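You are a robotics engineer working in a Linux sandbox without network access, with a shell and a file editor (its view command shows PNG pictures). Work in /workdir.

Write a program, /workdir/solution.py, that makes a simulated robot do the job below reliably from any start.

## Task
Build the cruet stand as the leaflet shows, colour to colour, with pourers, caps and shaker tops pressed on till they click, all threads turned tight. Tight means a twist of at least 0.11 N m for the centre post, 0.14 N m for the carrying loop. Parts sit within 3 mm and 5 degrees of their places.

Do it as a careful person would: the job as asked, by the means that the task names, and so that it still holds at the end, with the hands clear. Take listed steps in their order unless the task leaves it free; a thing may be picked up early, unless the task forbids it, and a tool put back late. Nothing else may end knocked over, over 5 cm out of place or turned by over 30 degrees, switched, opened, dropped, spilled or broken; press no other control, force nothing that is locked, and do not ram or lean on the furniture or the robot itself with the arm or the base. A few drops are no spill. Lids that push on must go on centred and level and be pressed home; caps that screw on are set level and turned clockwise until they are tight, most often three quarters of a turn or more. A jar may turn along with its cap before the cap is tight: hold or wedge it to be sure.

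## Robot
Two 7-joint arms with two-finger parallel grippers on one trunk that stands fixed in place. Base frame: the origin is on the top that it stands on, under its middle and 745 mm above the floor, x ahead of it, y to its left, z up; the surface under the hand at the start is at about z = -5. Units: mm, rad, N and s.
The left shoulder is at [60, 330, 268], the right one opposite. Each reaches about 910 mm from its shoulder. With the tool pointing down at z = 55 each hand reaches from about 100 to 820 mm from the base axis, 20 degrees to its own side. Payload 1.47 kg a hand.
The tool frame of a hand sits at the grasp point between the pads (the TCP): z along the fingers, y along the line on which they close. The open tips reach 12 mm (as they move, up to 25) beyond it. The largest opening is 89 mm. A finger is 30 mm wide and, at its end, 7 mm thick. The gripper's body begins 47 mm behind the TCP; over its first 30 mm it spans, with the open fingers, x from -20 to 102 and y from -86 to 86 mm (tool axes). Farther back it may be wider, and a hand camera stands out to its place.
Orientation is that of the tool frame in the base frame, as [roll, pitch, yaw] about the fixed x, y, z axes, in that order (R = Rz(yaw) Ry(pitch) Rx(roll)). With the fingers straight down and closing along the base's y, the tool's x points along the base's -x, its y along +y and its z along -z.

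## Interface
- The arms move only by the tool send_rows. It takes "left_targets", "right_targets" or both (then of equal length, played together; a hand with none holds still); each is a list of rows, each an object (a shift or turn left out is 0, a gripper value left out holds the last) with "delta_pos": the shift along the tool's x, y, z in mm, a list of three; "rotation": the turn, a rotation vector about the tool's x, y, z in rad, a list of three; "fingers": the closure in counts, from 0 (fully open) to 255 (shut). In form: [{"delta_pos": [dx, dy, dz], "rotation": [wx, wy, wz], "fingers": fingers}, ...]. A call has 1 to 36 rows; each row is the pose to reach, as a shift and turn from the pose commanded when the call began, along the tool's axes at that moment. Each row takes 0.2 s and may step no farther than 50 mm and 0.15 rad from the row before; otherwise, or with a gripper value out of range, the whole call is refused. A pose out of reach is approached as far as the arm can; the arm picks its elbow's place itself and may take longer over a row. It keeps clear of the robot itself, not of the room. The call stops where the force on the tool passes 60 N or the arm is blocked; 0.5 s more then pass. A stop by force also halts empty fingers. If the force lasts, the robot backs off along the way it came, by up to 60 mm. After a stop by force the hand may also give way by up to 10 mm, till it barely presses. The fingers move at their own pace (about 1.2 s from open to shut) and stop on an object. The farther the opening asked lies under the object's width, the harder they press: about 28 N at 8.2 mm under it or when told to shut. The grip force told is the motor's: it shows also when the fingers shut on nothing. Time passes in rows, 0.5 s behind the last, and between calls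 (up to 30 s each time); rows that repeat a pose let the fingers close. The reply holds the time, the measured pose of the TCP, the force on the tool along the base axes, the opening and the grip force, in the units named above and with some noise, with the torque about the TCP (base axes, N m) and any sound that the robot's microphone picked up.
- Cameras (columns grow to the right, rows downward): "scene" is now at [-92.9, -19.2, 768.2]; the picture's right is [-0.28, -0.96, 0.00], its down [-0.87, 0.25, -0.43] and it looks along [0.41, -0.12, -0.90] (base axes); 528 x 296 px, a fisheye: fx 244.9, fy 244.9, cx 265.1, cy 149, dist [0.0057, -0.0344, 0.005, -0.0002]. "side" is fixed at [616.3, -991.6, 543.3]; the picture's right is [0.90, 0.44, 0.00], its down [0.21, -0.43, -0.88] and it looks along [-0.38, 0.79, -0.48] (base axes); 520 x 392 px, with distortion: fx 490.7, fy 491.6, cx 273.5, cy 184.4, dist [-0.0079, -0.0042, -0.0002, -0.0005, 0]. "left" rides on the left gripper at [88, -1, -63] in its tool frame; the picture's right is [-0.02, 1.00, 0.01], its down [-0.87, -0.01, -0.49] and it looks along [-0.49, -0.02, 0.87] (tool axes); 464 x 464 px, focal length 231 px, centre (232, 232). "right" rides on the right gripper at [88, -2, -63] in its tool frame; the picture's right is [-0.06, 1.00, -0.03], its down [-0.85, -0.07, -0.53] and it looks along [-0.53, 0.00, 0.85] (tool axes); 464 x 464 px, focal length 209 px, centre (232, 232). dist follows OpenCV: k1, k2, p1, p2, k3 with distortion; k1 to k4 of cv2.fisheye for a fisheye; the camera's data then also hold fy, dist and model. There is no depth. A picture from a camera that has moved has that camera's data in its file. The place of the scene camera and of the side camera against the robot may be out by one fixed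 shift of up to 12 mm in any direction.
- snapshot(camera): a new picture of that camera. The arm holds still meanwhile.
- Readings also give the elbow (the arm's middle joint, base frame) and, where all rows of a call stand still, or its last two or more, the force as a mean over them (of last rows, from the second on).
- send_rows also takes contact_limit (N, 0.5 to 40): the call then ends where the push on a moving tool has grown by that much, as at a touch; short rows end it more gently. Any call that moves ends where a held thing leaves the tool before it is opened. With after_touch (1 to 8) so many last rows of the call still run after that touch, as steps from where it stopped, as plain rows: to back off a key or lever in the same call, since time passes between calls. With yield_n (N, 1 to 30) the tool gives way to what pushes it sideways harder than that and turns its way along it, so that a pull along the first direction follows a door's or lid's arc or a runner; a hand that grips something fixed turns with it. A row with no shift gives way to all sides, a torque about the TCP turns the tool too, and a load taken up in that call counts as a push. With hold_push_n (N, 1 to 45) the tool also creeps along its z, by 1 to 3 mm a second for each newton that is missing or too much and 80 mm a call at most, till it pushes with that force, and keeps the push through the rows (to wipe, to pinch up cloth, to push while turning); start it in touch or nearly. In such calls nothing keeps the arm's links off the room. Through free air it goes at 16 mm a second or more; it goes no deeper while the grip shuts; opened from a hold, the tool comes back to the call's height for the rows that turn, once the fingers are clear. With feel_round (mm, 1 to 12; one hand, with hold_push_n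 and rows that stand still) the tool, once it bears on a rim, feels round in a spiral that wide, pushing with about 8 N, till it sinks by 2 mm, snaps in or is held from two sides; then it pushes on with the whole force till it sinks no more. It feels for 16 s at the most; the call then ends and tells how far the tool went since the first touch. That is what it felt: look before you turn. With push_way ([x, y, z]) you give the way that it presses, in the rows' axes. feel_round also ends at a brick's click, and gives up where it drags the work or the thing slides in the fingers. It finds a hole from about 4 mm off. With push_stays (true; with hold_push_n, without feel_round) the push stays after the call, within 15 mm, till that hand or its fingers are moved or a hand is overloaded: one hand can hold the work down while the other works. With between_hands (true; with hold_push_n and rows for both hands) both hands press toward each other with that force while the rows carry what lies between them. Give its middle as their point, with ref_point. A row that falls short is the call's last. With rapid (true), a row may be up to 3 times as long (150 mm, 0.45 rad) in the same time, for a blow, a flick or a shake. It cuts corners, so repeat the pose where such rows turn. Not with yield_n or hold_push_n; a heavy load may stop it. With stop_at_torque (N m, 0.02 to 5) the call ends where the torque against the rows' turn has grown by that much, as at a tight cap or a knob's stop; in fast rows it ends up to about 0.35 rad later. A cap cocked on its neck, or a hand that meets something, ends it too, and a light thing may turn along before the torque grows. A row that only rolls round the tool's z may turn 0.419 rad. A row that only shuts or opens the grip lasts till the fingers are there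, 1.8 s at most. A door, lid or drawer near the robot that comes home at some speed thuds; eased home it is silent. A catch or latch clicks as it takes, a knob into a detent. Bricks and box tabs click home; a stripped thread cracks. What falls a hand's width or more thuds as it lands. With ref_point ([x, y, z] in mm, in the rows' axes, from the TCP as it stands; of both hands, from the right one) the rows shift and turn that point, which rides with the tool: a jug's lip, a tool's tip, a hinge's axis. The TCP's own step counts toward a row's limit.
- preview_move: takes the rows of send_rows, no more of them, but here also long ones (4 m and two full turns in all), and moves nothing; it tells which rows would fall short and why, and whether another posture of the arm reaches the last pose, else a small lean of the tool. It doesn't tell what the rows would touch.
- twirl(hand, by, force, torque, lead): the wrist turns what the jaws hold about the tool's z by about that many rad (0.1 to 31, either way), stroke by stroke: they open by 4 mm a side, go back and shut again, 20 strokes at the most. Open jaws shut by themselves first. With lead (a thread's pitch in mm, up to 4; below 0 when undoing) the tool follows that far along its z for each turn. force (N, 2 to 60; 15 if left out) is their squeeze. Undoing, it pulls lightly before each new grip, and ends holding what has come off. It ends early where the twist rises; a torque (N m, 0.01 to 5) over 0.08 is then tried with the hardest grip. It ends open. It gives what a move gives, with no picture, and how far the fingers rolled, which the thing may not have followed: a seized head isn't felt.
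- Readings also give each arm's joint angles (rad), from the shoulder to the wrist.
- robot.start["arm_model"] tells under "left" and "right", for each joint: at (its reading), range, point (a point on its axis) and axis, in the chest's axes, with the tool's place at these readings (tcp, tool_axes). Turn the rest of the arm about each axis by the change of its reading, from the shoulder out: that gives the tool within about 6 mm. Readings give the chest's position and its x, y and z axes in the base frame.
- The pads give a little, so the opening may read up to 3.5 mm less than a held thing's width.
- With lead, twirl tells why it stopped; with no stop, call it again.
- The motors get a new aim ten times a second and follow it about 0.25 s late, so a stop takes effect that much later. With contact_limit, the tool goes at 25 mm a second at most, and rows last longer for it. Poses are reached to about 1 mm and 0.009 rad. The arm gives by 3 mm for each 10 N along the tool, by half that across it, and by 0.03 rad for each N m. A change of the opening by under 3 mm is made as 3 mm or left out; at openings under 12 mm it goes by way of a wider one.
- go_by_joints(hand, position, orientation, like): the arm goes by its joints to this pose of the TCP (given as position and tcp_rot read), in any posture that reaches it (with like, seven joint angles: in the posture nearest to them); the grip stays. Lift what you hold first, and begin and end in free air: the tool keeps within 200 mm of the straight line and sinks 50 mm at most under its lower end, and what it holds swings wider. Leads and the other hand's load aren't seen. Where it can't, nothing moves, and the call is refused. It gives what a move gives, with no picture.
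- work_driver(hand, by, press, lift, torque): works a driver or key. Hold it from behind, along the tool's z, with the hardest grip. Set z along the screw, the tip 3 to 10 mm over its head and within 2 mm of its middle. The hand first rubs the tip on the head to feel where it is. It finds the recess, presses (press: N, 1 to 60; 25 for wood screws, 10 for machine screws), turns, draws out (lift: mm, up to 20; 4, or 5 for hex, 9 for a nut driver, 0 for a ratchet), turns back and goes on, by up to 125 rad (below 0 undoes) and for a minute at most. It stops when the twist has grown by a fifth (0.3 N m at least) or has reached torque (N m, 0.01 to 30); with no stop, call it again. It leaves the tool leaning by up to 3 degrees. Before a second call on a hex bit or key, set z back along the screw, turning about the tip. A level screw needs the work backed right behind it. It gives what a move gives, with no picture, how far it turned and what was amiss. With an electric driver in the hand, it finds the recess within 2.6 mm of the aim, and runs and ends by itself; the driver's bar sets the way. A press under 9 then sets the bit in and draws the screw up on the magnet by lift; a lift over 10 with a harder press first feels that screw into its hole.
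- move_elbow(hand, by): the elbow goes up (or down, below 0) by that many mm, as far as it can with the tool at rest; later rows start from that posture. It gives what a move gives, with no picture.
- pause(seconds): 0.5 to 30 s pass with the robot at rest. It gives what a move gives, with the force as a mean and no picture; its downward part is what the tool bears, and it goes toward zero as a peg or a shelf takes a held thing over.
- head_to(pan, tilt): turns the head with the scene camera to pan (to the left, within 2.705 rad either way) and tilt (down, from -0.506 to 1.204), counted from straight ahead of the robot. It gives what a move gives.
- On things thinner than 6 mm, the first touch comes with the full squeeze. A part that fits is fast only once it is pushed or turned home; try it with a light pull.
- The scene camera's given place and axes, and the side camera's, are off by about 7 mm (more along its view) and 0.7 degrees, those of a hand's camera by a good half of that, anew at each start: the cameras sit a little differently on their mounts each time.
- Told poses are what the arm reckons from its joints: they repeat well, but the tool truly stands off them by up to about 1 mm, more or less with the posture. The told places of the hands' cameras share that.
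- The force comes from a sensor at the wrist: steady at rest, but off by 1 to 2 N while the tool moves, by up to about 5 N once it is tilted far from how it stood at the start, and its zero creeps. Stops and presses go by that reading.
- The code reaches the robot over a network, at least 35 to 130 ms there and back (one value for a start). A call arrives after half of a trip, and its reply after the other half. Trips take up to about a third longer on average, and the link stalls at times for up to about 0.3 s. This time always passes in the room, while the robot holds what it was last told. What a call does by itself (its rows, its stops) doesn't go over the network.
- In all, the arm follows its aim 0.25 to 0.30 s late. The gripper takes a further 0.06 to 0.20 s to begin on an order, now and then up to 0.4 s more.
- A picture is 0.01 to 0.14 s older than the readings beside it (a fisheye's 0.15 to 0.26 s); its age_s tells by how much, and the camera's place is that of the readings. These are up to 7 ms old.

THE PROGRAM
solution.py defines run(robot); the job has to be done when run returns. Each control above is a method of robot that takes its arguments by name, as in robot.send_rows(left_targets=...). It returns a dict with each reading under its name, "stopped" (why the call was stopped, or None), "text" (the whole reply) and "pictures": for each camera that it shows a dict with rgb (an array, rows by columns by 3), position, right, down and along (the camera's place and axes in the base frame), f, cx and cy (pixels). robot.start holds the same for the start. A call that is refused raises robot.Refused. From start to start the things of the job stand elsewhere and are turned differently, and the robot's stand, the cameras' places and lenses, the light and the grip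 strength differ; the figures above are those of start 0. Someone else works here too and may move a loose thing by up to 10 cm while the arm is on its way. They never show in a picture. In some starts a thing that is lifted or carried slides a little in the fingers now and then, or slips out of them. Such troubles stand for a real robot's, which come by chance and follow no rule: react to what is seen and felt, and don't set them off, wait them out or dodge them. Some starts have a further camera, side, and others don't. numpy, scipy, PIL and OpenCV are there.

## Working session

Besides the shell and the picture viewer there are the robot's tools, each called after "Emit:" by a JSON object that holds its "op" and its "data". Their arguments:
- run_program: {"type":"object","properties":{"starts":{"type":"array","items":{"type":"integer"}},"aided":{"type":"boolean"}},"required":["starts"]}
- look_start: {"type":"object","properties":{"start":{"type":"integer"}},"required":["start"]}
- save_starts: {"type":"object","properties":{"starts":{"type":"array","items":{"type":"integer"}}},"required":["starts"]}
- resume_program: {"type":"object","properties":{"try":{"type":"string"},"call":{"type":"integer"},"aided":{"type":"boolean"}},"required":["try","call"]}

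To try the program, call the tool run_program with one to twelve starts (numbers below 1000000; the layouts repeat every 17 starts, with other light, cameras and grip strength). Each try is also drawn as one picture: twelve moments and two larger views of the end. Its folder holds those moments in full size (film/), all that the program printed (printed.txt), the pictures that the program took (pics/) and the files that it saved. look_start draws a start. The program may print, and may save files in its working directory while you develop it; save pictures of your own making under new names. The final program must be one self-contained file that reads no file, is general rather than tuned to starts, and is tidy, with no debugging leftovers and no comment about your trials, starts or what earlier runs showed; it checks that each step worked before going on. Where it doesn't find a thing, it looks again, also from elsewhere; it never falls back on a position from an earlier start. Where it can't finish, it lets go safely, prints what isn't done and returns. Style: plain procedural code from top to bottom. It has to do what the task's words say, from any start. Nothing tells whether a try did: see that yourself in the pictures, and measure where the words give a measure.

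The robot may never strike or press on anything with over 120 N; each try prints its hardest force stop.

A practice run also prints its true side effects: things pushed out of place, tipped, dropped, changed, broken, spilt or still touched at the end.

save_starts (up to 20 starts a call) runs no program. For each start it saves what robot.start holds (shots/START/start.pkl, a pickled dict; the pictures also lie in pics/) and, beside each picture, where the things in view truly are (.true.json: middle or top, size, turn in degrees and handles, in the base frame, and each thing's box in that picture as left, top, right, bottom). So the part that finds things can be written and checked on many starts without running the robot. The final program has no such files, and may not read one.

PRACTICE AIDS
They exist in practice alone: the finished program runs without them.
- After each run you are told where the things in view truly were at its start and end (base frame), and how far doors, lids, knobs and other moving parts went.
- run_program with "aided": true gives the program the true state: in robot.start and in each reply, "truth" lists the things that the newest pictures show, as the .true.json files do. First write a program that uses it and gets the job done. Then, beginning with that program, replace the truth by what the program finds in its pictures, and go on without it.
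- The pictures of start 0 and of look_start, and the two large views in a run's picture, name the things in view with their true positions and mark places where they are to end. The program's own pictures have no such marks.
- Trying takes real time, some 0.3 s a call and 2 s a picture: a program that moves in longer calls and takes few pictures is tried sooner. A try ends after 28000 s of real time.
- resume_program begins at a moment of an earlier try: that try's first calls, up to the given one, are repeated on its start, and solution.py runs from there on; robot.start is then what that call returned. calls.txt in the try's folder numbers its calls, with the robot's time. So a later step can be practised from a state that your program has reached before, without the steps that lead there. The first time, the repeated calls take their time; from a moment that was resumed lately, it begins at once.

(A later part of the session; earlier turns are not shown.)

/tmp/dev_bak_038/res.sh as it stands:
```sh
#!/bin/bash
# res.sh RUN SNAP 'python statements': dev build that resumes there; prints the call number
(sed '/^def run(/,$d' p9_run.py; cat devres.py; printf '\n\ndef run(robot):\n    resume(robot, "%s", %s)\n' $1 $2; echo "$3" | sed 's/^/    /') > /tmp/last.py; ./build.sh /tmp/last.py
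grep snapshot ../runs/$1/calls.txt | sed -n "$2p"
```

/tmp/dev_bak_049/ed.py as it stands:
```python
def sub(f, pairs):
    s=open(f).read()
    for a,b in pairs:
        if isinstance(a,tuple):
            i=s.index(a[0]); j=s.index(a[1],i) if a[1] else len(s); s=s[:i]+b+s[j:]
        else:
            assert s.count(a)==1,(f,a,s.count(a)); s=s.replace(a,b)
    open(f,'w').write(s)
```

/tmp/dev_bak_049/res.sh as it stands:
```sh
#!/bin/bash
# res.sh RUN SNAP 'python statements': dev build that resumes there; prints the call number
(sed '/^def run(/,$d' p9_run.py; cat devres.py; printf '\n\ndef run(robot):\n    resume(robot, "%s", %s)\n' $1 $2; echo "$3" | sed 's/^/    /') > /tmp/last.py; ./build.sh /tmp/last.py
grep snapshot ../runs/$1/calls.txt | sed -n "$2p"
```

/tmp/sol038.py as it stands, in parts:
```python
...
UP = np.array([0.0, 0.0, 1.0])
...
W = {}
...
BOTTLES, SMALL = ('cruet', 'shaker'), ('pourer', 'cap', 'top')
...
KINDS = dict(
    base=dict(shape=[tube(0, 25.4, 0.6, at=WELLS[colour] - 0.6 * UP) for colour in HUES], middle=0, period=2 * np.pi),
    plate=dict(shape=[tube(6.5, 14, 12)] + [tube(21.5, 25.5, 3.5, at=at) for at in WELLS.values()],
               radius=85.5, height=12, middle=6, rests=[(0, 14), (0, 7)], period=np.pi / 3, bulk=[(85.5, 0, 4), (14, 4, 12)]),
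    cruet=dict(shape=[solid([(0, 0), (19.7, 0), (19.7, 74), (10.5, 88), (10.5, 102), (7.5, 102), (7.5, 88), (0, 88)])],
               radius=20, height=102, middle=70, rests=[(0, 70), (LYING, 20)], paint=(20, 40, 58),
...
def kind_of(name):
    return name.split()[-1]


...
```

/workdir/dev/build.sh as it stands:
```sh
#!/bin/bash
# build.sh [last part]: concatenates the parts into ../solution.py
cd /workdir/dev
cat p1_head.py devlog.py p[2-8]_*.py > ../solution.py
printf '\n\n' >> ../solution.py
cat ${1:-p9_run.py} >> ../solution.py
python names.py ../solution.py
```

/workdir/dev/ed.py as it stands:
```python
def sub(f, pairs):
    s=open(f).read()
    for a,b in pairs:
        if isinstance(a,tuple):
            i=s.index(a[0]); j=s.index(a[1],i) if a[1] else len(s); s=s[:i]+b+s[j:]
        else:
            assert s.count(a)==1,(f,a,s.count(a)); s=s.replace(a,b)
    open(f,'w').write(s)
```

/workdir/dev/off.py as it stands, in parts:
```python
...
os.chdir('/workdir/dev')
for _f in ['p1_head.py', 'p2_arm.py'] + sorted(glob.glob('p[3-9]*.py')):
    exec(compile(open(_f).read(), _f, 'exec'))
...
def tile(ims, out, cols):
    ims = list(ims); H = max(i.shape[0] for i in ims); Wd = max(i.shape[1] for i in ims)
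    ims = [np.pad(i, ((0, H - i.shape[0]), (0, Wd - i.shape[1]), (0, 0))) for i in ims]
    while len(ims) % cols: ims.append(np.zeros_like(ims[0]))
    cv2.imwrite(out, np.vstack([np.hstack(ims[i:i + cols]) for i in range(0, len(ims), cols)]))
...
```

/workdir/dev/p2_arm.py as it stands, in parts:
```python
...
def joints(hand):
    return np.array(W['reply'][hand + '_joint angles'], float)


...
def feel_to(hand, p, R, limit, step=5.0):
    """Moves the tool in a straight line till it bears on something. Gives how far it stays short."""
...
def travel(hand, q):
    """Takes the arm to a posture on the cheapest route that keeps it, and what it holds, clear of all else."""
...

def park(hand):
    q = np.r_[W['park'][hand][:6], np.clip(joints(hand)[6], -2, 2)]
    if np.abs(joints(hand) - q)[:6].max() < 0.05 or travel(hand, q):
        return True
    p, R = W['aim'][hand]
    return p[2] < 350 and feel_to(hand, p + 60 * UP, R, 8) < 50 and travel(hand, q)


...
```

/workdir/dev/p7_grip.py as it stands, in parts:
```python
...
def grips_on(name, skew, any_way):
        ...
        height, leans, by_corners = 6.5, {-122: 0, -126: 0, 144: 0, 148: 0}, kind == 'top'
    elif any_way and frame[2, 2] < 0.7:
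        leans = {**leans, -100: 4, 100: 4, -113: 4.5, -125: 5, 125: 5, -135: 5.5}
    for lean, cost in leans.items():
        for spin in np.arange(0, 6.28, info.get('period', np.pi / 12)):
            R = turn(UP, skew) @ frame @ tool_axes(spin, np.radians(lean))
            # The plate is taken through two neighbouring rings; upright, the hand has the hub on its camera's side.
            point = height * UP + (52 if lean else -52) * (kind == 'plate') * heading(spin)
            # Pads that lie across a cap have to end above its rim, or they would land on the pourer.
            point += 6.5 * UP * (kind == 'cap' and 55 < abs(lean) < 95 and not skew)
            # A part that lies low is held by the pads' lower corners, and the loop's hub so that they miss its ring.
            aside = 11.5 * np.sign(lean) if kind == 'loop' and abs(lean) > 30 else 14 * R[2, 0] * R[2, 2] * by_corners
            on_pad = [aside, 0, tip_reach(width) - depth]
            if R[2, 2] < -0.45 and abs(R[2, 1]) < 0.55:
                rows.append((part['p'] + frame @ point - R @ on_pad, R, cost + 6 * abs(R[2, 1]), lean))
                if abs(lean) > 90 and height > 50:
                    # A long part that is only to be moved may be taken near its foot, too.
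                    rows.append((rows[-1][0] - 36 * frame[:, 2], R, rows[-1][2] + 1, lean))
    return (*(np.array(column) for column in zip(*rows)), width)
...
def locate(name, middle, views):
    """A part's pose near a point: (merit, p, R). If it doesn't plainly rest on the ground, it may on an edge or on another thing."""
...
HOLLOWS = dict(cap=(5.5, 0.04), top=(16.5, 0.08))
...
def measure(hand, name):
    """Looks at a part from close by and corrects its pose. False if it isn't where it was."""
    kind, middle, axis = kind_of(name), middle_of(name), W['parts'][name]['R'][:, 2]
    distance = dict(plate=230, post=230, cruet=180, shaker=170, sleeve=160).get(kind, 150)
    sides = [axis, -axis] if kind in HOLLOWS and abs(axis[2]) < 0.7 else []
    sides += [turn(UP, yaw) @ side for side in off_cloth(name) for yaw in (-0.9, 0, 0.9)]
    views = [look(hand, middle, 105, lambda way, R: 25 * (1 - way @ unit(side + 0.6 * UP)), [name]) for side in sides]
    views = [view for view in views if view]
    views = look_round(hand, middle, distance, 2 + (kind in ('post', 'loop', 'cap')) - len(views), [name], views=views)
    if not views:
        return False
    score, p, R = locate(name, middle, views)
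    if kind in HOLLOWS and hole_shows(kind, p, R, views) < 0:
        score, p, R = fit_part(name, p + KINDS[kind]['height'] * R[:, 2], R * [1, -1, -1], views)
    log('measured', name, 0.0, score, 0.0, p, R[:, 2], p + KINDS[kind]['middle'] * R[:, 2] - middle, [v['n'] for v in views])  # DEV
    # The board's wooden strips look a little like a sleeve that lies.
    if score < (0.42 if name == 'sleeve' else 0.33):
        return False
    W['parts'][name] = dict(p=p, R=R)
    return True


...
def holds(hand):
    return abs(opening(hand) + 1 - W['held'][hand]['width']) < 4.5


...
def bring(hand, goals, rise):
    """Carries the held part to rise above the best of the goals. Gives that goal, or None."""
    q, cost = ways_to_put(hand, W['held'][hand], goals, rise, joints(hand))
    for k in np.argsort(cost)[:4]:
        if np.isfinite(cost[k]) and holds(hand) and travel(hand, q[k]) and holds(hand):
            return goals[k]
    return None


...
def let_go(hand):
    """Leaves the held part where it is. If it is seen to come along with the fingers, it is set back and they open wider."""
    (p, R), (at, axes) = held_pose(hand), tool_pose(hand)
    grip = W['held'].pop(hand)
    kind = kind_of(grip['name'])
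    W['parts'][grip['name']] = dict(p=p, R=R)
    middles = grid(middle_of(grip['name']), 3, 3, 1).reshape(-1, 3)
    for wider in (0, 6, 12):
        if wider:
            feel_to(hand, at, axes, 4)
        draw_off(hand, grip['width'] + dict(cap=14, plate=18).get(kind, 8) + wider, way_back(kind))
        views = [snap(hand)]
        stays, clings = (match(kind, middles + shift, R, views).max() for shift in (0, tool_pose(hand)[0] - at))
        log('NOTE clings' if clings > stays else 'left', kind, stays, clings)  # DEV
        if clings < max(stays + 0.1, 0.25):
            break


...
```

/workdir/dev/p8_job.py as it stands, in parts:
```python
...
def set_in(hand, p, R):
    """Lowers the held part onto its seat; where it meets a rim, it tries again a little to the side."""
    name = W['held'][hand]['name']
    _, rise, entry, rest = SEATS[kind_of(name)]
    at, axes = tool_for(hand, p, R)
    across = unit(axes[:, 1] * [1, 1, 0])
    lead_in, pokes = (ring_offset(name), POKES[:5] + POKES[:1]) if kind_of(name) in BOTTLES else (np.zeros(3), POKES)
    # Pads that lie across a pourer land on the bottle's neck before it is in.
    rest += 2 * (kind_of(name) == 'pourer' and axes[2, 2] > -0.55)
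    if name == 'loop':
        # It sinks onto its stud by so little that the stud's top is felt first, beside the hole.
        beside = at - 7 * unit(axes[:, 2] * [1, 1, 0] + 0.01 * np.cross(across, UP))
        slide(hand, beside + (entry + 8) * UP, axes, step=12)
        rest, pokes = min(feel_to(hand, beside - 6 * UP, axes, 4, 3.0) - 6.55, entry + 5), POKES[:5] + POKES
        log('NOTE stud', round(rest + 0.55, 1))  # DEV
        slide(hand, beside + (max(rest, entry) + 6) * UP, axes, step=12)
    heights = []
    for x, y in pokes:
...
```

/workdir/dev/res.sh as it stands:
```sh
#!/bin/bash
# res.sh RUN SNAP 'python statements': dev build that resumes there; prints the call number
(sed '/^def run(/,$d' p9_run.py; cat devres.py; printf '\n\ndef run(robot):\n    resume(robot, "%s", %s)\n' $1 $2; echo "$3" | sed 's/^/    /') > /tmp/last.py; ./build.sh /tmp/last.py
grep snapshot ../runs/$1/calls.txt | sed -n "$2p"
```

View /tmp/m1.png

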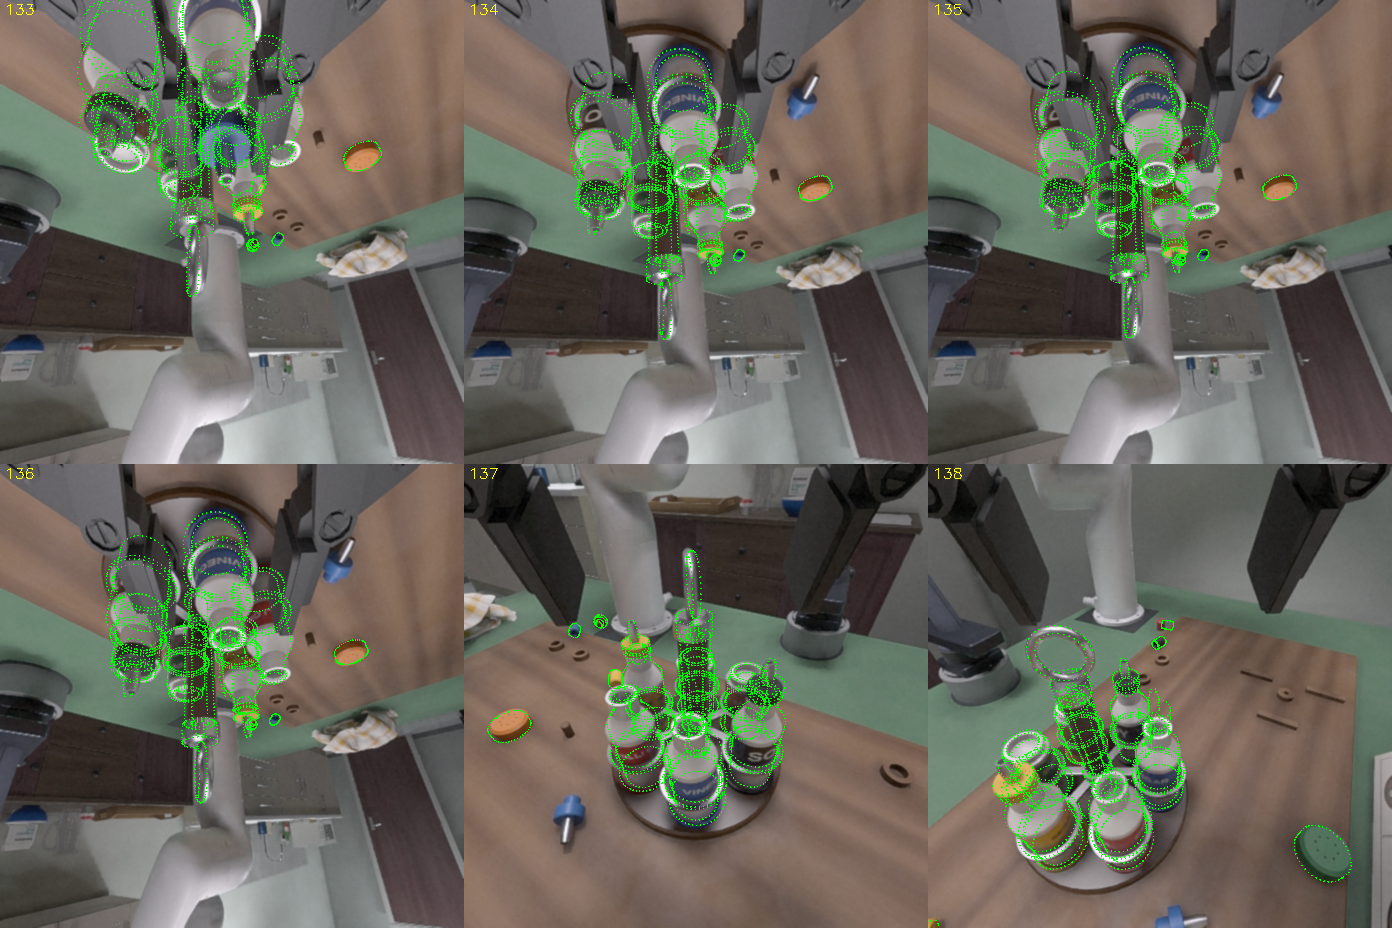

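```bash
cd /workdir/dev && ./ls1 $(ls ../runs | grep '^0\(30\|31\|38\|49\)') | grep 'pourer' | grep -E '<[LR],(90|75|60|-75),.* p-?[0-9]' | sed 's/^[0-9]* //' | sed 's/M0[^<]*</</' | sort -t, -k2,2n | cut -c1-170
```

```text
black pourer 0: <L,-75,0.0,4.6,10.1,11.3> S0.47 H0.0/0.48 H0.0/0.4 p1 *snap I0.53 [-0.05 -0.23 -0.53]
black pourer 0: <L,-75,0.0,4.7,6.1,7.5> S0.5 H0.0/0.51 H-0.5/0.54 *snap p-1 I0.49 [0.82 0.23 -0.19]
black pourer 0: <L,-75,0.0,4.7,6.5,8.2> S0.5 H-2.0/0.46 H-1.5/0.54 *snap p-2 I0.44 [0.47 -0.45 0.22]
black pourer 0: <L,-75,0.0,6.1,6.8,8.4> S0.44 H-0.5/0.54 H0.0/0.52 *snap p-1 I0.46 [0.14 -1.12 -0.74]
black pourer 0: <L,-75,0.0,6.5,7.3,8.9> S0.52 H0.0/0.41 H0.0/0.47 *snap p-1 I0.54 [0.86 -0.04 0.07]
black pourer 0: <L,-75,0.0,7.6,8.4,10.0> S0.42 H-1.5/0.44 H-1.0/0.51 p0 *snap I0.48 [0.31 -0.24 -0.4 ]
yellow pourer 0: <L,-75,0.0,2.5,3.3,5.7> S0.53 H-1.5/0.38 H-0.5/0.34 p-0 *snap I0.55 [-0.22 -0.06 -0.57]
yellow pourer 0: <R,-75,0.0,2.8,6.8,7.9> S0.43 H-0.5/0.44 H-1.5/0.39 p1 *snap I0.5 [-1.85 1.84 -0.57]
black pourer 0: <L,60,0.0,2.6,5.4,7.2> S0.51 H-0.5/0.59 H1.0/0.53 *snap p-1 I0.43 [3.47 0.33 0.35]
black pourer 2: <R,60,0.0,2.3,3.3,5.1> S0.68 H-2.0/0.57 H4.0/0.57 p0 *snap I0.62 [-0.32 -0.26 -1.65]
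blue pourer 2: <R,60,0.0,2.3,3.4,5.5> S0.67 H-1.5/0.6 H5.0/0.65 p1 *snap I0.53 [-0.98 -0.73 -2.14]
red pourer 0: <R,60,0.0,2.1,3.4,5.4> S0.5 H0.0/0.59 H0.0/0.65 p1 *snap I0.72 [0.07 -0.03 -1.47]
red pourer 0: <R,60,0.0,2.1,3.9,5.9> S0.51 H-1.0/0.6 H3.0/0.64 p1 *snap I0.66 [0.32 0.18 -0.54]
red pourer 0: <R,60,0.0,7.2,7.6,9.1> S0.73 H-0.5/0.6 H-0.5/0.69 *snap p-1 I0.64 [0.89 1.26 -1.38]
red pourer 1: <L,60,0.0,3.0,5.0,7.7> S0.66 H-3.0/0.67 H4.0/0.56 p-0 *snap I0.56 [1.41 0.65 -0.93]
red pourer 1: <R,60,0.0,2.3,2.9,4.9> S0.67 H-1.5/0.6 H4.5/0.68 p1 PRESS *snap I0.57 [-0.82 0.19 -0.49]
yellow pourer 0: <L,60,0.0,2.1,2.5,5.0> S0.64 H0.0/0.62 H0.5/0.65 p2 *snap I0.63 [-0.63 0.26 0.26]
black pourer 0: <L,75,0.0,2.6,4.2,6.0> S0.64 H-0.5/0.54 H-1.0/0.64 p0 *snap I0.53 [0.83 0.51 0.16]
blue pourer 0: <L,75,0.0,2.5,3.1,5.5> S0.56 H-0.5/0.45 H-0.5/0.46 *snap p-1 I0.7 [0.46 -0.49 -0.64]
blue pourer 0: <L,75,0.0,2.5,3.4,5.5> S0.55 H0.0/0.46 H0.0/0.41 *snap p-0 I0.69 [0.9 -1.1 -0.64]
blue pourer 0: <L,75,0.0,2.5,3.4,5.7> S0.58 H-0.5/0.43 H0.0/0.48 p-0 *snap I0.69 [-0.45 -0.32 -2.36]
blue pourer 0: <L,75,0.0,2.9,4.4,6.5> S0.59 H0.0/0.52 H-0.5/0.47 *snap p-0 I0.69 [0.39 -1.63 0.18]
blue pourer 0: <L,75,0.0,3.0,4.5,6.7> S0.55 H-0.5/0.53 H0.0/0.48 p13 p13 p13 p13 p13 p13 p13 p13 p12 p12 p13 p10 *snap p-1 I0.69 [1. 1.25 -0.84]
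blue pourer 0: <L,75,0.0,4.1,4.3,6.8> S0.55 H-0.5/0.49 H1.0/0.51 p-0 *snap I0.7 [0.23 -0.29 -1.81]
blue pourer 0: <R,75,0.0,2.6,3.2,5.8> S0.5 H0.0/0.28 H1.0/0.51 p13 p13 p14 p14 p1 *snap I0.54 [1.88 -0.71 -0.36]
blue pourer 0: <R,75,0.0,2.6,3.3,5.8> S0.61 H-0.5/0.48 H-0.5/0.43 p1 *snap I0.57 [0.84 0.3 -1.47]
yellow pourer 0: <R,75,0.0,2.6,4.3,6.0> S0.4 H-0.5/0.44 H-1.0/0.59 p9 p12 p9 p9 p12 p12 p10 p12 p10 *snap p-1 I0.63 [0.75 -0.18 -1.29]
black pourer 0: <L,90,0.0,4.0,4.8,6.5> S0.43 H-1.0/0.45 H0.0/0.48 p-0 PRESS *snap I0.39 [0.08 -0.74 0.23]
black pourer 0: <L,90,0.0,4.0,5.0,6.4> S0.56 H0.0/0.54 H0.0/0.52 p1 PRESS *snap I0.52 [0.8 -1.72 0.31]
black pourer 0: <L,90,0.0,4.0,5.3,7.2> S0.48 H-1.0/0.54 H2.0/0.4 *snap p-2 I0.62 [0.17 -0.29 -1.51]
blue pourer 0: <L,90,0.0,4.0,6.3,8.0> S0.51 H0.0/0.45 H1.5/0.37 p8 *snap I0.68 [0.44 0.66 -1.66]
blue pourer 0: <L,90,0.0,4.1,6.5,8.1> S0.52 H-0.5/0.46 H-0.5/0.42 p9 {clings pourer 0.03 0.34} {clings pourer 0.07 0.33} {clings pourer 0.05 0.32} I0.28 [-0.47 1.52 0.36]
blue pourer 0: <L,90,0.0,4.2,6.6,8.3> S0.52 H0.0/0.46 H1.0/0.42 *snap p-1 I0.65 [-0.59 -0.38 -1.39]
blue pourer 0: <L,90,0.0,5.9,6.5,8.1> S0.49 H-0.5/0.43 H-0.5/0.36 p7 {clings pourer 0.18 0.23} PRESS *snap I0.51 [-2.13 -1.46 -0.08]
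blue pourer 1: <L,90,0.0,4.1,8.1,10.6> S0.51 H-0.5/0.37 H1.0/0.49 *snap p-2 I0.68 [-0.01 -1.01 -1.75]
red pourer 0: <R,90,0.0,4.0,5.2,6.6> S0.5 H-1.0/0.46 H-0.5/0.47 p7 {clings pourer 0.22 0.32} {clings pourer 0.25 0.32} PRESS *snap I0.5 [0.39 -1.51 -0.58]
red pourer 0: <R,90,0.0,4.0,6.6,8.4> S0.42 H-0.5/0.52 H0.5/0.45 p-1 *snap I0.63 [0.08 -1.39 -1.9 ]
red pourer 0: <R,90,0.0,4.0,7.0,8.8> S0.51 H-0.5/0.47 H-1.0/0.42 p-1 PRESS *snap I0.53 [0.28 0.37 -0.27]
red pourer 1: <R,90,0.0,4.0,5.5,7.0> S0.46 H-1.0/0.55 H0.0/0.46 p10 p8 *snap I0.66 [-0.98 3.89 -0.89]
yellow pourer 0: <R,90,0.0,4.0,4.9,6.1> S0.43 H0.5/0.37 H0.0/0.35 p-1 PRESS *snap I0.59 [-0.43 1.69 -0.1 ]
yellow pourer 0: <R,90,0.0,4.0,5.0,6.3> S0.47 H0.5/0.45 H-1.0/0.37 p4 *snap I0.65 [-1.09 0.56 -0.13]
```

```bash
cd /workdir/dev && cat > /tmp/e4.py <<'EOF'
from ed import sub
sub('p2_arm.py', [("""def park(hand):
    q = np.r_[W['park'][hand][:6], np.clip(joints(hand)[6], -2, 2)]
    if np.abs(joints(hand) - q)[:6].max() < 0.05 or travel(hand, q):
        return True
    p, R = W['aim'][hand]
    return p[2] < 350 and feel_to(hand, p + 60 * UP, R, 8) < 50 and travel(hand, q)
""", """def edge_up(hand, highest):
    \"\"\"Raises, by touch, a hand that is too hemmed in for any route.\"\"\"
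    p, R = W['aim'][hand]
    return p[2] < highest and feel_to(hand, p + 60 * UP, R, 8) < 50


def park(hand):
    q = np.r_[W['park'][hand][:6], np.clip(joints(hand)[6], -2, 2)]
    return np.abs(joints(hand) - q)[:6].max() < 0.05 or travel(hand, q) or edge_up(hand, 350) and travel(hand, q)
""")])
sub('p7_grip.py', [("""    for k in np.argsort(cost)[:4]:
        if np.isfinite(cost[k]) and holds(hand) and travel(hand, q[k]) and holds(hand):
            return goals[k]
    return None
""", """    for k in np.tile(np.argsort(cost)[:np.isfinite(cost).sum()], 3)[:5]:
        if holds(hand) and travel(hand, q[k]) and holds(hand):
            return goals[k]
        if holds(hand):
            edge_up(hand, 170)
    return None
"""),
("""            # Pads that lie across a cap have to end above its rim, or they would land on the pourer.
            point += 6.5 * UP * (kind == 'cap' and 55 < abs(lean) < 95 and not skew)
""", """            # Pads that lie across a cap or a pourer are set high, or they would land on what it goes on.
            point += 6.5 * UP * (dict(cap=55, pourer=80).get(kind, 95) < abs(lean) < 95 and not skew)
"""),
("""        if clings < max(stays + 0.1, 0.25):
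""", """        if clings < max(stays + 0.1, 0.38 if kind in SMALL else 0.25):
""")])
sub('p8_job.py', [("""    # Pads that lie across a pourer land on the bottle's neck before it is in.
    rest += 2 * (kind_of(name) == 'pourer' and axes[2, 2] > -0.55)
""", "")])
EOF
PYTHONPATH=. python /tmp/e4.py; ./build.sh; awk -F'[][ ]' '$2>=678 && $2<=705' ../runs/049_start158/log.txt | cut -c1-210 | head -40;  awk -F'[][ ]' '$2>=560 && $2<=600' ../runs/049_start155/log.txt | cut -c1-210 | tail -32
```

```text
unused: ['_copy']
[678.2 897]    . left [362.2 138.2 229.7] e [ 0.52 -0.27  0.34] F [ 0.3  1.3 -1.2] T [-0.12  0.06  0.05] w 88.9 0.0
[678.2 897]    snap 106 left
[678.2 898] base 0.55 [ 0.19 -0.12 -0.07] -4.02
[678.2 900] plate 0.74 [ 0.81 -0.02 30.62] -2.96
[678.2 900] INSPECT sleeve 0.64 [ 0.43 -0.18 -0.36] 0.23 [105, 106]
[678.2 900] == loop 0
[678.2 900] grip loop ('left', -60, 0.0, 0.0, 5.0, 6.6) [ 0.22  0.33 -0.1   2.82 -0.18 -0.77  0.04]
[681.6 902]    . left [509.5 236.5  95.3] e [ 0.    0.54 -0.3 ] F [ 0.5  1.5 -0.3] T [-0.2   0.07  0.09] w 88.9 0.1
[681.6 902]    snap 107 left
[683.9 904]    . left [511.9 225.7  95.4] e [-0.39  0.17 -0.2 ] F [ 0.7  0.5 -0.2] T [-0.07  0.08  0.  ] w 88.9 0.0
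[683.9 904]    snap 108 left
[686.8 906]    . left [522.7 228.5  95.7] e [-0.02  0.17  0.1 ] F [ 0.7  0.  -0.7] T [0.   0.05 0.02] w 88.9 0.2
[686.8 906]    snap 109 left
[686.8 910] measured loop 0.0 0.41 0.0 [526.67 201.75  13.6 ] [ 0.11  0.98 -0.17] [ 12.47 -13.77   0.76] [107, 108, 109]
[686.8 910] grip loop ('left', -52, 0.0, 1.0, 3.1, 4.1) [-0.32  0.42  0.19  2.18  1.01  0.96 -2.66]
[691.8 913]    . left [522.8 228.7  95.5] e [ 0.08  0.37 -0.1 ] F [ 0.9 -0.1 -0.7] T [0.   0.06 0.  ] w 37.6 0.1
[695.2 915]    . left [522.9 237.8 260.4] e [-0.44  0.54  0.4 ] F [ 1.   0.1 -0.1] T [-0.01  0.12 -0.05] w 37.6 0.2
[699.4 917]    . left [523.6 246.   57.7] e [ 0.19 -0.35  0.27] F [ 1.  -0.8  0.9] T [ 0.19  0.06 -0.08] w 37.6 0.0
[699.4 918]    snap 110 left
[699.4 918] grip loop ('left', -52, 0.0, 1.0, 3.1, 4.1)
[699.4 918] still there loop 0.47
[701.3 919]    . left [525.3 232.3  47.1] e [ 0.42 12.25 12.72] F [ 1.  -0.5  3.6] T [ 0.16  0.   -0.09] w 38.0 0.1 stopped in row 6 (left hand): the force on the tool changed by as much as was asked; the comma
[702.4 920]    . left [525.5 231.9  47. ] e [ 0.62 11.85 12.62] F [ 1.2 -0.4  3.8] T [ 0.13  0.01 -0.1 ] w 38.0 0.4 stopped in row 3 (left hand): the force on the tool changed by as much as was asked; the comma
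[702.4 920] NOTE grip failed 38.0 17.32
[703.8 921]    . left [524.4 232.4  46.5] e [-1.1  0.5 -0.5] F [ 1.3 -0.5  3.8] T [ 0.16  0.   -0.1 ] w 42.2 0.5
[704.9 922]    . left [522.3 247.2  67.7] e [-1.11  0.85 -1.85] F [ 1.  -0.7  0.8] T [ 0.17  0.07 -0.11] w 42.2 0.0
[704.9 922] == loop 1
[704.9 923] grip loop ('left', -60, 0.0, 5.6, 6.2, 7.3) [-0.1   0.33  0.04  2.23  1.02  0.86 -2.59]
[576.3 851]    . right [ 481.7 -189.   169.3] e [ 0.34 -0.09 -0.43] F [ 0.7 -1.3  0.5] T [0.23 0.11 0.04] w 88.8 0.0
[576.3 851]    snap 66 right
[578.7 852]    . right [ 488.8 -190.8  170.1] e [0.27 0.03 0.37] F [ 0.8  0.4 -0.5] T [-0.04  0.15  0.03] w 88.8 0.0
[578.7 853]    snap 67 right
[578.7 853] measured orange shaker 0.0 0.64 0.0 [ 484.05 -193.37    3.08] [-0.  0.  1.] [ 0.02  0.26 -0.64] [66, 67]
[578.7 854] grip orange shaker ('right', -20, 0.0, 0.0, 0.2, 2.9) [0.28 0.39 0.03 1.84 0.01 1.27 0.06]
[581.1 855]    . right [ 488.7 -190.7  170. ] e [0.17 0.13 0.27] F [ 0.9  0.3 -0.5] T [-0.04  0.17  0.02] w 52.0 0.1
[582.1 856]    . right [ 504.5 -188.4  115.9] e [ 0.96 -0.11  0.49] F [ 0.5  0.5 -0.3] T [-0.06  0.09  0.06] w 52.0 0.1
[582.1 856]    snap 68 right
[582.1 856] grip orange shaker ('right', -20, 0.0, 0.0, 0.2, 2.9)
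[582.1 856] still there orange shaker 0.51
[584.8 858]    . right [ 488.3 -192.2   71.4] e [0.34 0.02 0.15] F [ 0.7  0.3 -0.3] T [-0.04  0.13  0.06] w 52.0 0.1
[586.6 859]    . right [ 488.2 -192.2   71.2] e [ 0.24  0.02 -0.05] F [ 0.8  0.4 -0.1] T [-0.03  0.14  0.06] w 40.0 27.4
[587.5 860]    . right [ 488.  -192.1  112. ] e [0.04 0.12 0.75] F [ 0.5  0.5 -0.3] T [-0.05  0.09  0.06] w 38.5 0.8
[587.5 861]    snap 69 right
[587.5 861] in hand orange shaker 4.0 0.18
[588.6 862]    . right [ 489.2 -192.3  112.4] e [  1.2   -0.2  109.69] F [1.1 0.1 0. ] T [-0.04  0.17  0.04] w 0.0 22.0 stopped in row 1 (right hand): the held thing left the tool; the commanded pose is now the
[589.7 863]    . right [ 489.9 -191.9  112.4] e [  1.9    0.2  109.69] F [ 1.4 -0.1  1. ] T [-0.04  0.15  0.03] w 0.0 22.9 stopped in row 2 (right hand): the force on the tool changed by as much as was asked; t
[591.3 864]    . right [ 488.4 -192.   112.3] e [-1.5 -0.1 -0.1] F [ 1.1  0.3 -0.6] T [-0.03  0.2   0.04] w 48.0 0.2
[592.0 865]    . right [ 488.5 -192.2  115.5] e [-1.4 -0.3  0.1] F [ 1.   0.3 -0.7] T [-0.02  0.19  0.04] w 48.0 0.1
[593.2 866]    . right [ 504.1 -188.4  160.1] e [-1.3  -0.39  0.5 ] F [ 0.9  0.3 -0.7] T [-0.04  0.18  0.04] w 48.0 0.1
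[593.2 866]    snap 70 right
[593.2 866] left shaker 0.25 0.1
[593.2 866] == orange shaker 2
[593.2 867] grip orange shaker ('right', -20, 0.0, 0.0, 0.1, 2.9) [0.28 0.34 0.03 1.79 0.01 1.35 0.05]
[595.2 869]    . right [ 490.8 -193.3  206.3] e [-0.2  -0.37  0.03] F [ 1.   0.2 -0.8] T [-0.01  0.19  0.04] w 48.0 0.1
[596.6 869]    . right [ 491.  -193.1  206.1] e [-0.   -0.17 -0.17] F [ 1.   0.1 -0.9] T [0.   0.2  0.03] w 88.8 0.0
[596.6 870]    snap 71 right
[599.0 871]    . right [ 485.9 -198.4  206. ] e [ 0.15 -0.22 -0.27] F [-0.4  0.9  0.6] T [-0.13 -0.06  0.  ] w 88.8 0.0
[599.0 872]    snap 72 right
[599.0 872] measured orange shaker 0.0 0.51 0.0 [ 486.52 -191.89    2.8 ] [ 0. -0.  1.] [  0.9    0.99 -37.45] [71, 72]
[599.0 872] grip orange shaker ('right', -20, 0.0, 0.0, 0.3, 3.3) [0.1  0.09 0.04 2.3  0.49 0.81 1.23]
```

```bash
cd /workdir/dev && cat > /tmp/e5.py <<'EOF'
from ed import sub
sub('p7_grip.py', [("""    score, p, R = locate(name, middle, views)
    if kind in HOLLOWS""", """    score, p, R = locate(name, middle, views)
    shift = (p + KINDS[kind]['middle'] * R[:, 2] - middle) * [1, 1, 0]
    if np.linalg.norm(shift) > 10:
        score, p, R = max((score, p, R), locate(name, middle + 1.5 * shift, views), key=lambda f: f[0])
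    if kind in HOLLOWS""")])
EOF
PYTHONPATH=. python /tmp/e5.py; awk -F'[][ ]' '$2>=958 && $2<=975' ../runs/049_start151/log.txt | grep 'snap\|==' ; ./res.sh 049_start151 128 '
def do(name):
    for k in range(6):
        if name not in W["done"]:
            log("==", name, k)
            mount(name)
for lean in SMALL_LEANS: SMALL_LEANS[lean] += 6 * (lean != 90) - 4 * (lean == 90)
W["done"].append("yellow pourer")
do("blue pourer"); do("red pourer")
park("left"); park("right")
print(W["done"])
'
```

```text
[959.4 1217]    snap 128 right
[959.4 1219] == blue pourer 0
[968.2 1226]    snap 129 left
[971.7 1229]    snap 130 left
unused: ['_copy', 'survey', 'build']
550 959.5 s snapshot
```

Emit:
{"op": "resume_program", "data": {"try": "049_start151", "call": 550, "aided": true}}

```text
start 151: the program ran to its end; ended at 1088 s after 88 calls; force stops 0; side effects: none; picture: runs/050_start151/film.png
truly, at the start (base frame, mm): ring plate middle [538.0, 243.0, 18.0], turned 10.0 degrees; wooden sleeve middle [462.0, -256.0, 51.0], turned -86.0 degrees; soy cruet middle [451.0, -450.0, 58.0], turned 118.0 degrees; vinegar cruet middle [326.0, -244.0, 58.0], turned -50.0 degrees; chilli cruet middle [354.0, -392.0, 58.0], turned 122.0 degrees; sesame cruet middle [359.0, 342.0, 58.0], turned -18.0 degrees; pepper shaker middle [301.0, -454.0, 46.0], turned -4.0 degrees; spice shaker middle [389.0, 269.0, 46.0], turned 39.0 degrees; centre post middle [375.0, 40.0, 78.0], turned -92.0 degrees; carrying loop middle [503.0, -111.0, 16.0], turned 142.0 degrees; black pourer middle [226.0, -475.0, 19.0], turned 165.0 degrees; black spout cap middle [226.0, 224.0, 16.0], turned 140.0 degrees; blue pourer middle [139.0, -149.0, 11.0], turned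 95.0 degrees; blue spout cap middle [165.0, -413.0, 16.0], turned 160.0 degrees; red pourer middle [104.0, -406.0, 11.0], turned -63.0 degrees; red spout cap middle [203.0, 316.0, 16.0], turned -142.0 degrees
truly, at the end (base frame, mm): ring plate middle [311.0, -80.0, 59.0], turned -95.0 degrees; wooden sleeve middle [311.0, -79.0, 109.0], turned -65.0 degrees; soy cruet middle [316.0, -20.0, 70.0], turned 148.0 degrees; vinegar cruet middle [365.0, -55.0, 70.0], turned -14.0 degrees; chilli cruet middle [362.0, -114.0, 70.0], turned 135.0 degrees; sesame cruet middle [305.0, -140.0, 70.0], turned -51.0 degrees; pepper shaker middle [257.0, -106.0, 58.0], turned -37.0 degrees; spice shaker middle [262.0, -47.0, 58.0], turned -98.0 degrees; centre post middle [311.0, -80.0, 90.0], turned -95.0 degrees; carrying loop middle [311.0, -80.0, 182.0], turned -150.0 degrees; black pourer middle [316.0, -20.0, 129.0], turned 107.0 degrees; black spout cap middle [223.0, 225.0, 16.0], turned 164.0 degrees; blue pourer middle [365.0, -55.0, 129.0], turned 46.0 degrees; blue spout cap middle [163.0, -411.0, 16.0], turned 127.0 degrees; red pourer middle [362.0, -114.0, 129.0], turned -88.0 degrees; red spout cap middle [188.0, 308.0, 10.0], turned -152.0 degrees
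['post', 'plate', 'sleeve', 'loop', 'orange shaker', 'green shaker', 'black cruet', 'yellow cruet', 'blue cruet', 'red cruet', 'black pourer', 'yellow pourer', 'blue pourer', 'red pourer']
```

```bash
cd /workdir/dev && ./ls1 050_start151 | cut -c1-250; ./res.sh 049_start158 42 '
def do(name):
    for k in range(6):
        if name not in W["done"]:
            log("==", name, k)
            mount(name)
W["parts"]["plate"] = dict(p=np.array([432., 202, 6]), R=np.eye(3)); W["unseen"] = []
do("plate")
park("left"); park("right")
print(W["done"])
'
```

```text
# 050_start151

959 blue pourer 0: M0.53 <L,90,0.0,1.1,3.6,5.2> S0.52 H-0.5/0.56 H0.5/0.49 *snap p-1 I0.66 [-0.13 0.5 -1.43]
1005 red pourer 0: M0.48 <R,-45,1.6,9.8,15.8,16.9> S0.48
1042 red pourer 1: M0.48 <R,90,0.0,0.0,1.3,2.6> S0.52 H-1.0/0.5 H0.5/0.47 p0 *snap I0.63 [1.03 0.24 -1.07]
unused: ['survey', '_copy', 'build']
154 296.7 s snapshot
```

Emit:
{"op": "resume_program", "data": {"try": "049_start158", "call": 154, "aided": true}}

```text
start 158: the program ran to its end; ended at 348 s after 30 calls; force stops 0; side effects: none; picture: runs/051_start158/film.png
truly, at the start (base frame, mm): ring plate middle [521.0, 523.0, 8.0], turned 145.0 degrees; wooden sleeve middle [524.0, 183.0, 43.0], turned -19.0 degrees; soy cruet middle [463.0, -35.0, 49.0], turned -61.0 degrees; vinegar cruet middle [397.0, 595.0, 49.0], turned -64.0 degrees; chilli cruet middle [356.0, -241.0, 49.0], turned -68.0 degrees; sesame cruet middle [457.0, -287.0, 49.0], turned 74.0 degrees; pepper shaker middle [354.0, 541.0, 37.0], turned -158.0 degrees; spice shaker middle [540.0, -237.0, 37.0], turned -15.0 degrees; centre post middle [397.0, 324.0, 70.0], turned -78.0 degrees; carrying loop middle [504.0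, 235.0, 7.0], turned -106.0 degrees; black pourer middle [313.0, 334.0, 11.0], turned 64.0 degrees; black spout cap middle [202.0, -172.0, 8.0], turned -144.0 degrees; blue pourer middle [203.0, -231.0, 11.0], turned 162.0 degrees; blue spout cap middle [284.0, 495.0, 8.0], turned -144.0 degrees; red pourer middle [57.0, -109.0, 3.0], turned -145.0 degrees; red spout cap middle [135.0, 468.0, 0.0], turned 77.0 degrees
truly, at the end (base frame, mm): ring plate middle [350.0, 161.0, 51.0], turned -35.0 degrees; wooden sleeve middle [526.0, 182.0, 43.0], turned -17.0 degrees; soy cruet middle [463.0, -35.0, 49.0], turned -61.0 degrees; vinegar cruet middle [397.0, 594.0, 49.0], turned -64.0 degrees; chilli cruet middle [356.0, -241.0, 49.0], turned -68.0 degrees; sesame cruet middle [457.0, -287.0, 49.0], turned 74.0 degrees; pepper shaker middle [354.0, 541.0, 37.0], turned -158.0 degrees; spice shaker middle [540.0, -237.0, 37.0], turned -15.0 degrees; centre post middle [349.0, 160.0, 82.0], turned -120.0 degrees; carrying loop middle [512.0, 236.0, 7.0], turned -115.0 degrees; black pourer middle [311.0, 335.0, 11.0], turned 153.0 degrees; black spout cap middle [200.0, -171.0, 8.0], turned 146.0 degrees; blue pourer middle [203.0, -229.0, 11.0], turned 74.0 degrees; blue spout cap middle [282.0, 497.0, 8.0], turned 146.0 degrees; red pourer middle [57.0, -109.0, 3.0], turned -145.0 degrees; red spout cap middle [135.0, 468.0, 0.0], turned 77.0 degrees
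['post', 'plate']
```

```bash
cd /workdir/dev && ./ls1 051_start158 | cut -c1-250
```

```text
# 051_start158

296 plate 0: M0.68 <L,0,0.0,0.4,1.2,3.7> S0.63 H0.0/0.4 NOROUTE H1.0/0.46 p-0 I0.63 [0.21 0.73 -0.22]
```

```bash
cd /workdir/dev && grep -h -o 'heard: [a-z ,]*' ../runs/0[345]*/log.txt | cut -c1-24 | sort | uniq -c; cat final.sh; ./final.sh; wc ../solution.py; grep -n 'DEV\|log(\|open(\|pickle' ../solution.py; awk 'length>140' ../solution.py | wc -l; awk 'length>150' ../solution.py; python -m pyflakes ../solution.py 2>&1 | head
```

```text
    354 heard: snap
      2 heard: snap hardest pres
    122 heard: snap stopped in r
     11 heard: thud stopped 
#!/bin/bash
# final.sh: the program without its DEV lines -> ../solution.py
cd /workdir/dev
(cat p1_head.py p[2-8]_*.py; printf '\n\n'; cat p9_run.py) | grep -v '# DEV$' | python -c "
import sys,re
sys.stdout.write(re.sub(r'\n{4,}','\n\n\n',sys.stdin.read()))" > ../solution.py
python names.py ../solution.py; python -m py_compile ../solution.py; wc -l ../solution.py; grep -n "log(\|DEV\|note" ../solution.py
unused: []
1917 ../solution.py
1293:                total += sign * facing ** 2 * np.log(uneven.min() / most + 0.01)
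1453:    """Sets the held part down at the best of the goals, or else under the hand. One that has slipped out is noted as lost."""
 1917 13399 96697 ../solution.py
1293:                total += sign * facing ** 2 * np.log(uneven.min() / most + 0.01)
6
    W['board'] = W['base'] = fit(RIMS, *W['base'], without(views, [b for name in W['parts'] for b in part_blocks(name)]), [20, 20, 10, 1e-4, 1e-4, 0.3], 0.1, 1, (3, 2, 1.5, 1.5))[:2]
python3.13: No module named pyflakes
```

```bash
cd /workdir/dev && awk 'length>140 {print FILENAME": "FNR": "$0}' ../solution.py; cat p4_shape.py; cat names.py
```

```text
../solution.py: 284:     return np.inf if least < margin else 0.4 * max(22 - least, 0) + 3e-4 * height + 0.002 * np.linalg.norm(np.diff(tcp, axis=0), axis=1).sum()
../solution.py: 411:     W.update(robot=robot, reply=robot.start, arm={}, aim={}, park={}, held={}, parts={}, mounted=[], done=[], leaflet=[], cloths=[], tried=[],
../solution.py: 475:     view['corners'] = cv2.GaussianBlur(np.linalg.norm(edges, axis=2), (0, 0), 6) - np.linalg.norm(cv2.GaussianBlur(edges, (0, 0), 6), axis=2)
../solution.py: 589:             mounts = [np.hstack([shift @ view['axes'], np.cross(X - eye, shift) @ view['axes']]) * -(view['hand'] == hand) for hand in HANDS]
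../solution.py: 1068:     W['board'] = W['base'] = fit(RIMS, *W['base'], without(views, [b for name in W['parts'] for b in part_blocks(name)]), [20, 20, 10, 1e-4, 1e-4, 0.3], 0.1, 1, (3, 2, 1.5, 1.5))[:2]
../solution.py: 1469:              cruet=(-4.6, 115, 38, 2.5), shaker=(-4.6, 115, 38, 2.5), pourer=(87.4, 28, 14, 7), cap=(107.4, 34, 19, 14), top=(66.5, 45, 7, 5.5))


# ---------------------------------------------------------------- shapes

def solid(profile, at=(0, 0, 0), axis=UP):
    """A turned body. Its profile is a polygon of (radius, height), counterclockwise."""
    profile = np.array(profile, float)
    mask = np.zeros((int(4 * profile[:, 1].max()) + 9, int(4 * profile[:, 0].max()) + 5), np.uint8)
    cv2.fillPoly(mask, [np.round((profile + [0, 1]) * 64).astype(np.int32)], 1, shift=4)
    return dict(profile=profile, at=np.array(at, float), axis=np.array(axis, float), mask=cv2.erode(mask, np.ones((3, 3))) > 0)


def tube(inner, outer, height, **place):
    return solid([(inner, 0), (outer, 0), (outer, height), (inner, height)], **place)


def inside(shape, X):
    hit = np.zeros(X.shape[:-1], bool)
    for s in shape:
        d = X - s['at']
        z = d @ s['axis']
        r = np.sqrt(np.maximum((d * d).sum(-1) - z * z, 0))
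        rows, columns = s['mask'].shape
        hit |= s['mask'][np.clip(np.round(4 * z + 4).astype(int), 0, rows - 1), np.minimum(np.round(4 * r).astype(int), columns - 1)]
    return hit


def contours(s, eye):
    """Points on the rims and on the sides of a turned body as seen from eye, with their tangents."""
    a, profile = s['axis'], s['profile']
    height = (eye - s['at']) @ a
    u = eye - s['at'] - height * a + 1e-6
    distance, u = np.linalg.norm(u), unit(u)
    v = np.cross(a, u)
    sides = np.roll(profile, -1, 0) - profile
    normals = unit(np.c_[sides[:, 1], -sides[:, 0]])
    points, tangents = [], []
    for i, ((r, z), (dr, dz)) in enumerate(zip(profile, sides)):
        angle = (np.arange(int(2 * r)) + 0.5) * 2 * np.pi / max(int(2 * r), 1)
        faces = [(distance * np.cos(angle) - r) * n[0] + (height - z) * n[1] > 0 for n in (normals[i - 1], normals[i])]
        angle = angle[(faces[0] != faces[1]) | (faces[0] & (normals[i - 1] @ normals[i] < 0.5))]
        out = np.cos(angle)[:, None] * u + np.sin(angle)[:, None] * v
        points.append(r * out + z * a)
        tangents.append(np.cross(a, out))
        cosine = (r + (height - z) * dr / dz) / distance if dz and r else 1
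        for sign in (-1, 1) if abs(cosine) < 1 else ():
            out = cosine * u + sign * np.sqrt(1 - cosine ** 2) * v
            count = int(np.hypot(dr, dz) / 3 + 0.5)
            t = (np.arange(count)[:, None] + 0.5) / max(count, 1)
            points.append((r + t * dr) * out + (z + t * dz) * a)
            tangents.append(np.tile(unit(dr * out + dz * a), (count, 1)))
    return np.vstack(points) + s['at'], np.vstack(tangents)


def outline(shape, eye):
    """The edges of a shape that show from eye: points, tangents, and which lie against the background."""
    X, T = (np.vstack(rows) for rows in zip(*(contours(s, eye) for s in shape)))
    ray, steps = unit(eye - X)[:, None], np.r_[1:12, 12:60:2, 60:150:5][:, None]
    shown = ~inside(shape, X[:, None] + ray * steps).any(1)
    X, T, ray = X[shown], T[shown], ray[shown]
    across = 0.8 * unit(np.cross(T, ray[:, 0]))
    behind = [inside(shape, Y[:, None] + ray * np.r_[-steps, [[0]], steps]).any(1) for Y in (X + across, X - across)]
    return X, T, behind[0] != behind[1]


def find_edges(view, image, X, T, reach):
    """For outline points: how a shift moves each across its edge, the way to that edge, and a weight."""
    across = unit(np.cross(T, camera(view)[0] - X))
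    pixel = project(view, X)
    normal = unit(project(view, X + 0.1 * T) - pixel) @ [[0, 1], [-1, 0]]
    gain = ((project(view, X + 0.1 * across) - pixel) * normal).sum(1) * 10
    t = np.arange(-reach - 1, reach + 1.01, 0.25)
    values = sample(image, pixel[:, None] + normal[:, None] * t[:, None])
    slope, t = np.linalg.norm(values[:, 6:] - values[:, :-6], axis=2), t[3:-3]
    peak = np.argmax(slope * np.exp(-0.5 * (t / reach) ** 2), 1)
    top = slope[np.arange(len(X)), peak]
    share = np.maximum(slope - 0.6 * top[:, None], 0) * (np.abs(t - t[peak, None]) < 1.3) + 1e-9
    weight = top ** 2 / (top ** 2 + 100) * (sample(view['clear'], pixel) > 0.99)
    return across * gain[:, None], (share * t).sum(1) / share.sum(1), weight


def fit(shape, p, R, views, spread, grey=1.0, mount_spread=1e-4, reaches=(4, 3, 2, 1.5, 1.5)):
    """Moves a shape till its outline lies on the edges in the views; also gives the share that does.

    spread tells how far it may shift along, and turn about, the base's axes. grey is the weight of
    brightness against colour. With mount_spread 1 the cameras' mounts are fitted along with it."""
    images = [view['rgb'] - (1 - grey) * view['rgb'].mean(2, keepdims=True) for view in views]
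    stiffness = 0.25 / np.r_[spread, mount_spread * np.tile([4, 4, 5, 0.008, 0.008, 0.008], 2)] ** 2
    moved, share = np.r_[np.zeros(6), W['mount']['left'], W['mount']['right']] * (mount_spread == 1), 0.0
    for reach in reaches if views else ():
        rows, ways, weights, counts = [], [], [], []
        for view, image in zip(views, images):
            eye = camera(view)[0]
            X, T, outer = outline(shape, (eye - p) @ R)
            X, T = X @ R.T + p, T @ R.T
            shift, way, weight = find_edges(view, image, X, T, reach)
            mounts = [np.hstack([shift @ view['axes'], np.cross(X - eye, shift) @ view['axes']]) * -(view['hand'] == hand) for hand in HANDS]
            rows.append(np.hstack([shift, np.cross(X - p, shift)] + mounts))
            ways.append(way)
            weights.append(weight * np.where(outer, 1, 0.4))
            counts.append(outer & (weight > 0))
        J, way, weight, counted = np.vstack(rows), np.hstack(ways), np.hstack(weights), np.hstack(counts)
        step = np.zeros(18)
        for _ in range(6):
            trust = weight / (1 + ((way - J @ step) / (0.35 * reach)) ** 2)
            step = np.linalg.solve(J.T @ (J * trust[:, None]) + np.diag(stiffness), J.T @ (trust * way) - stiffness * moved)
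        moved += step
        p, R, share = p + step[:3], Rot.from_rotvec(step[3:6]).as_matrix() @ R, trust[counted].sum() / (counted.sum() + 10)
        W['mount']['left'] += step[6:12]
        W['mount']['right'] += step[12:]
    return p, R, share
import symtable,sys,builtins,ast
src=open(sys.argv[1]).read(); top=symtable.symtable(src,'s','exec')
known={s.get_name() for s in top.get_symbols() if s.is_assigned() or s.is_imported()}|set(dir(builtins)); used=set()
def walk(t):
    for s in t.get_symbols():
        if s.is_global() and s.is_referenced():
            used.add(s.get_name())
            if s.get_name() not in known: print('UNDEFINED',s.get_name(),'in',t.get_name())
    for c in t.get_children(): walk(c)
walk(top)
print('unused:',[n for n in known-used-set(dir(builtins)) if n!='run'])
```

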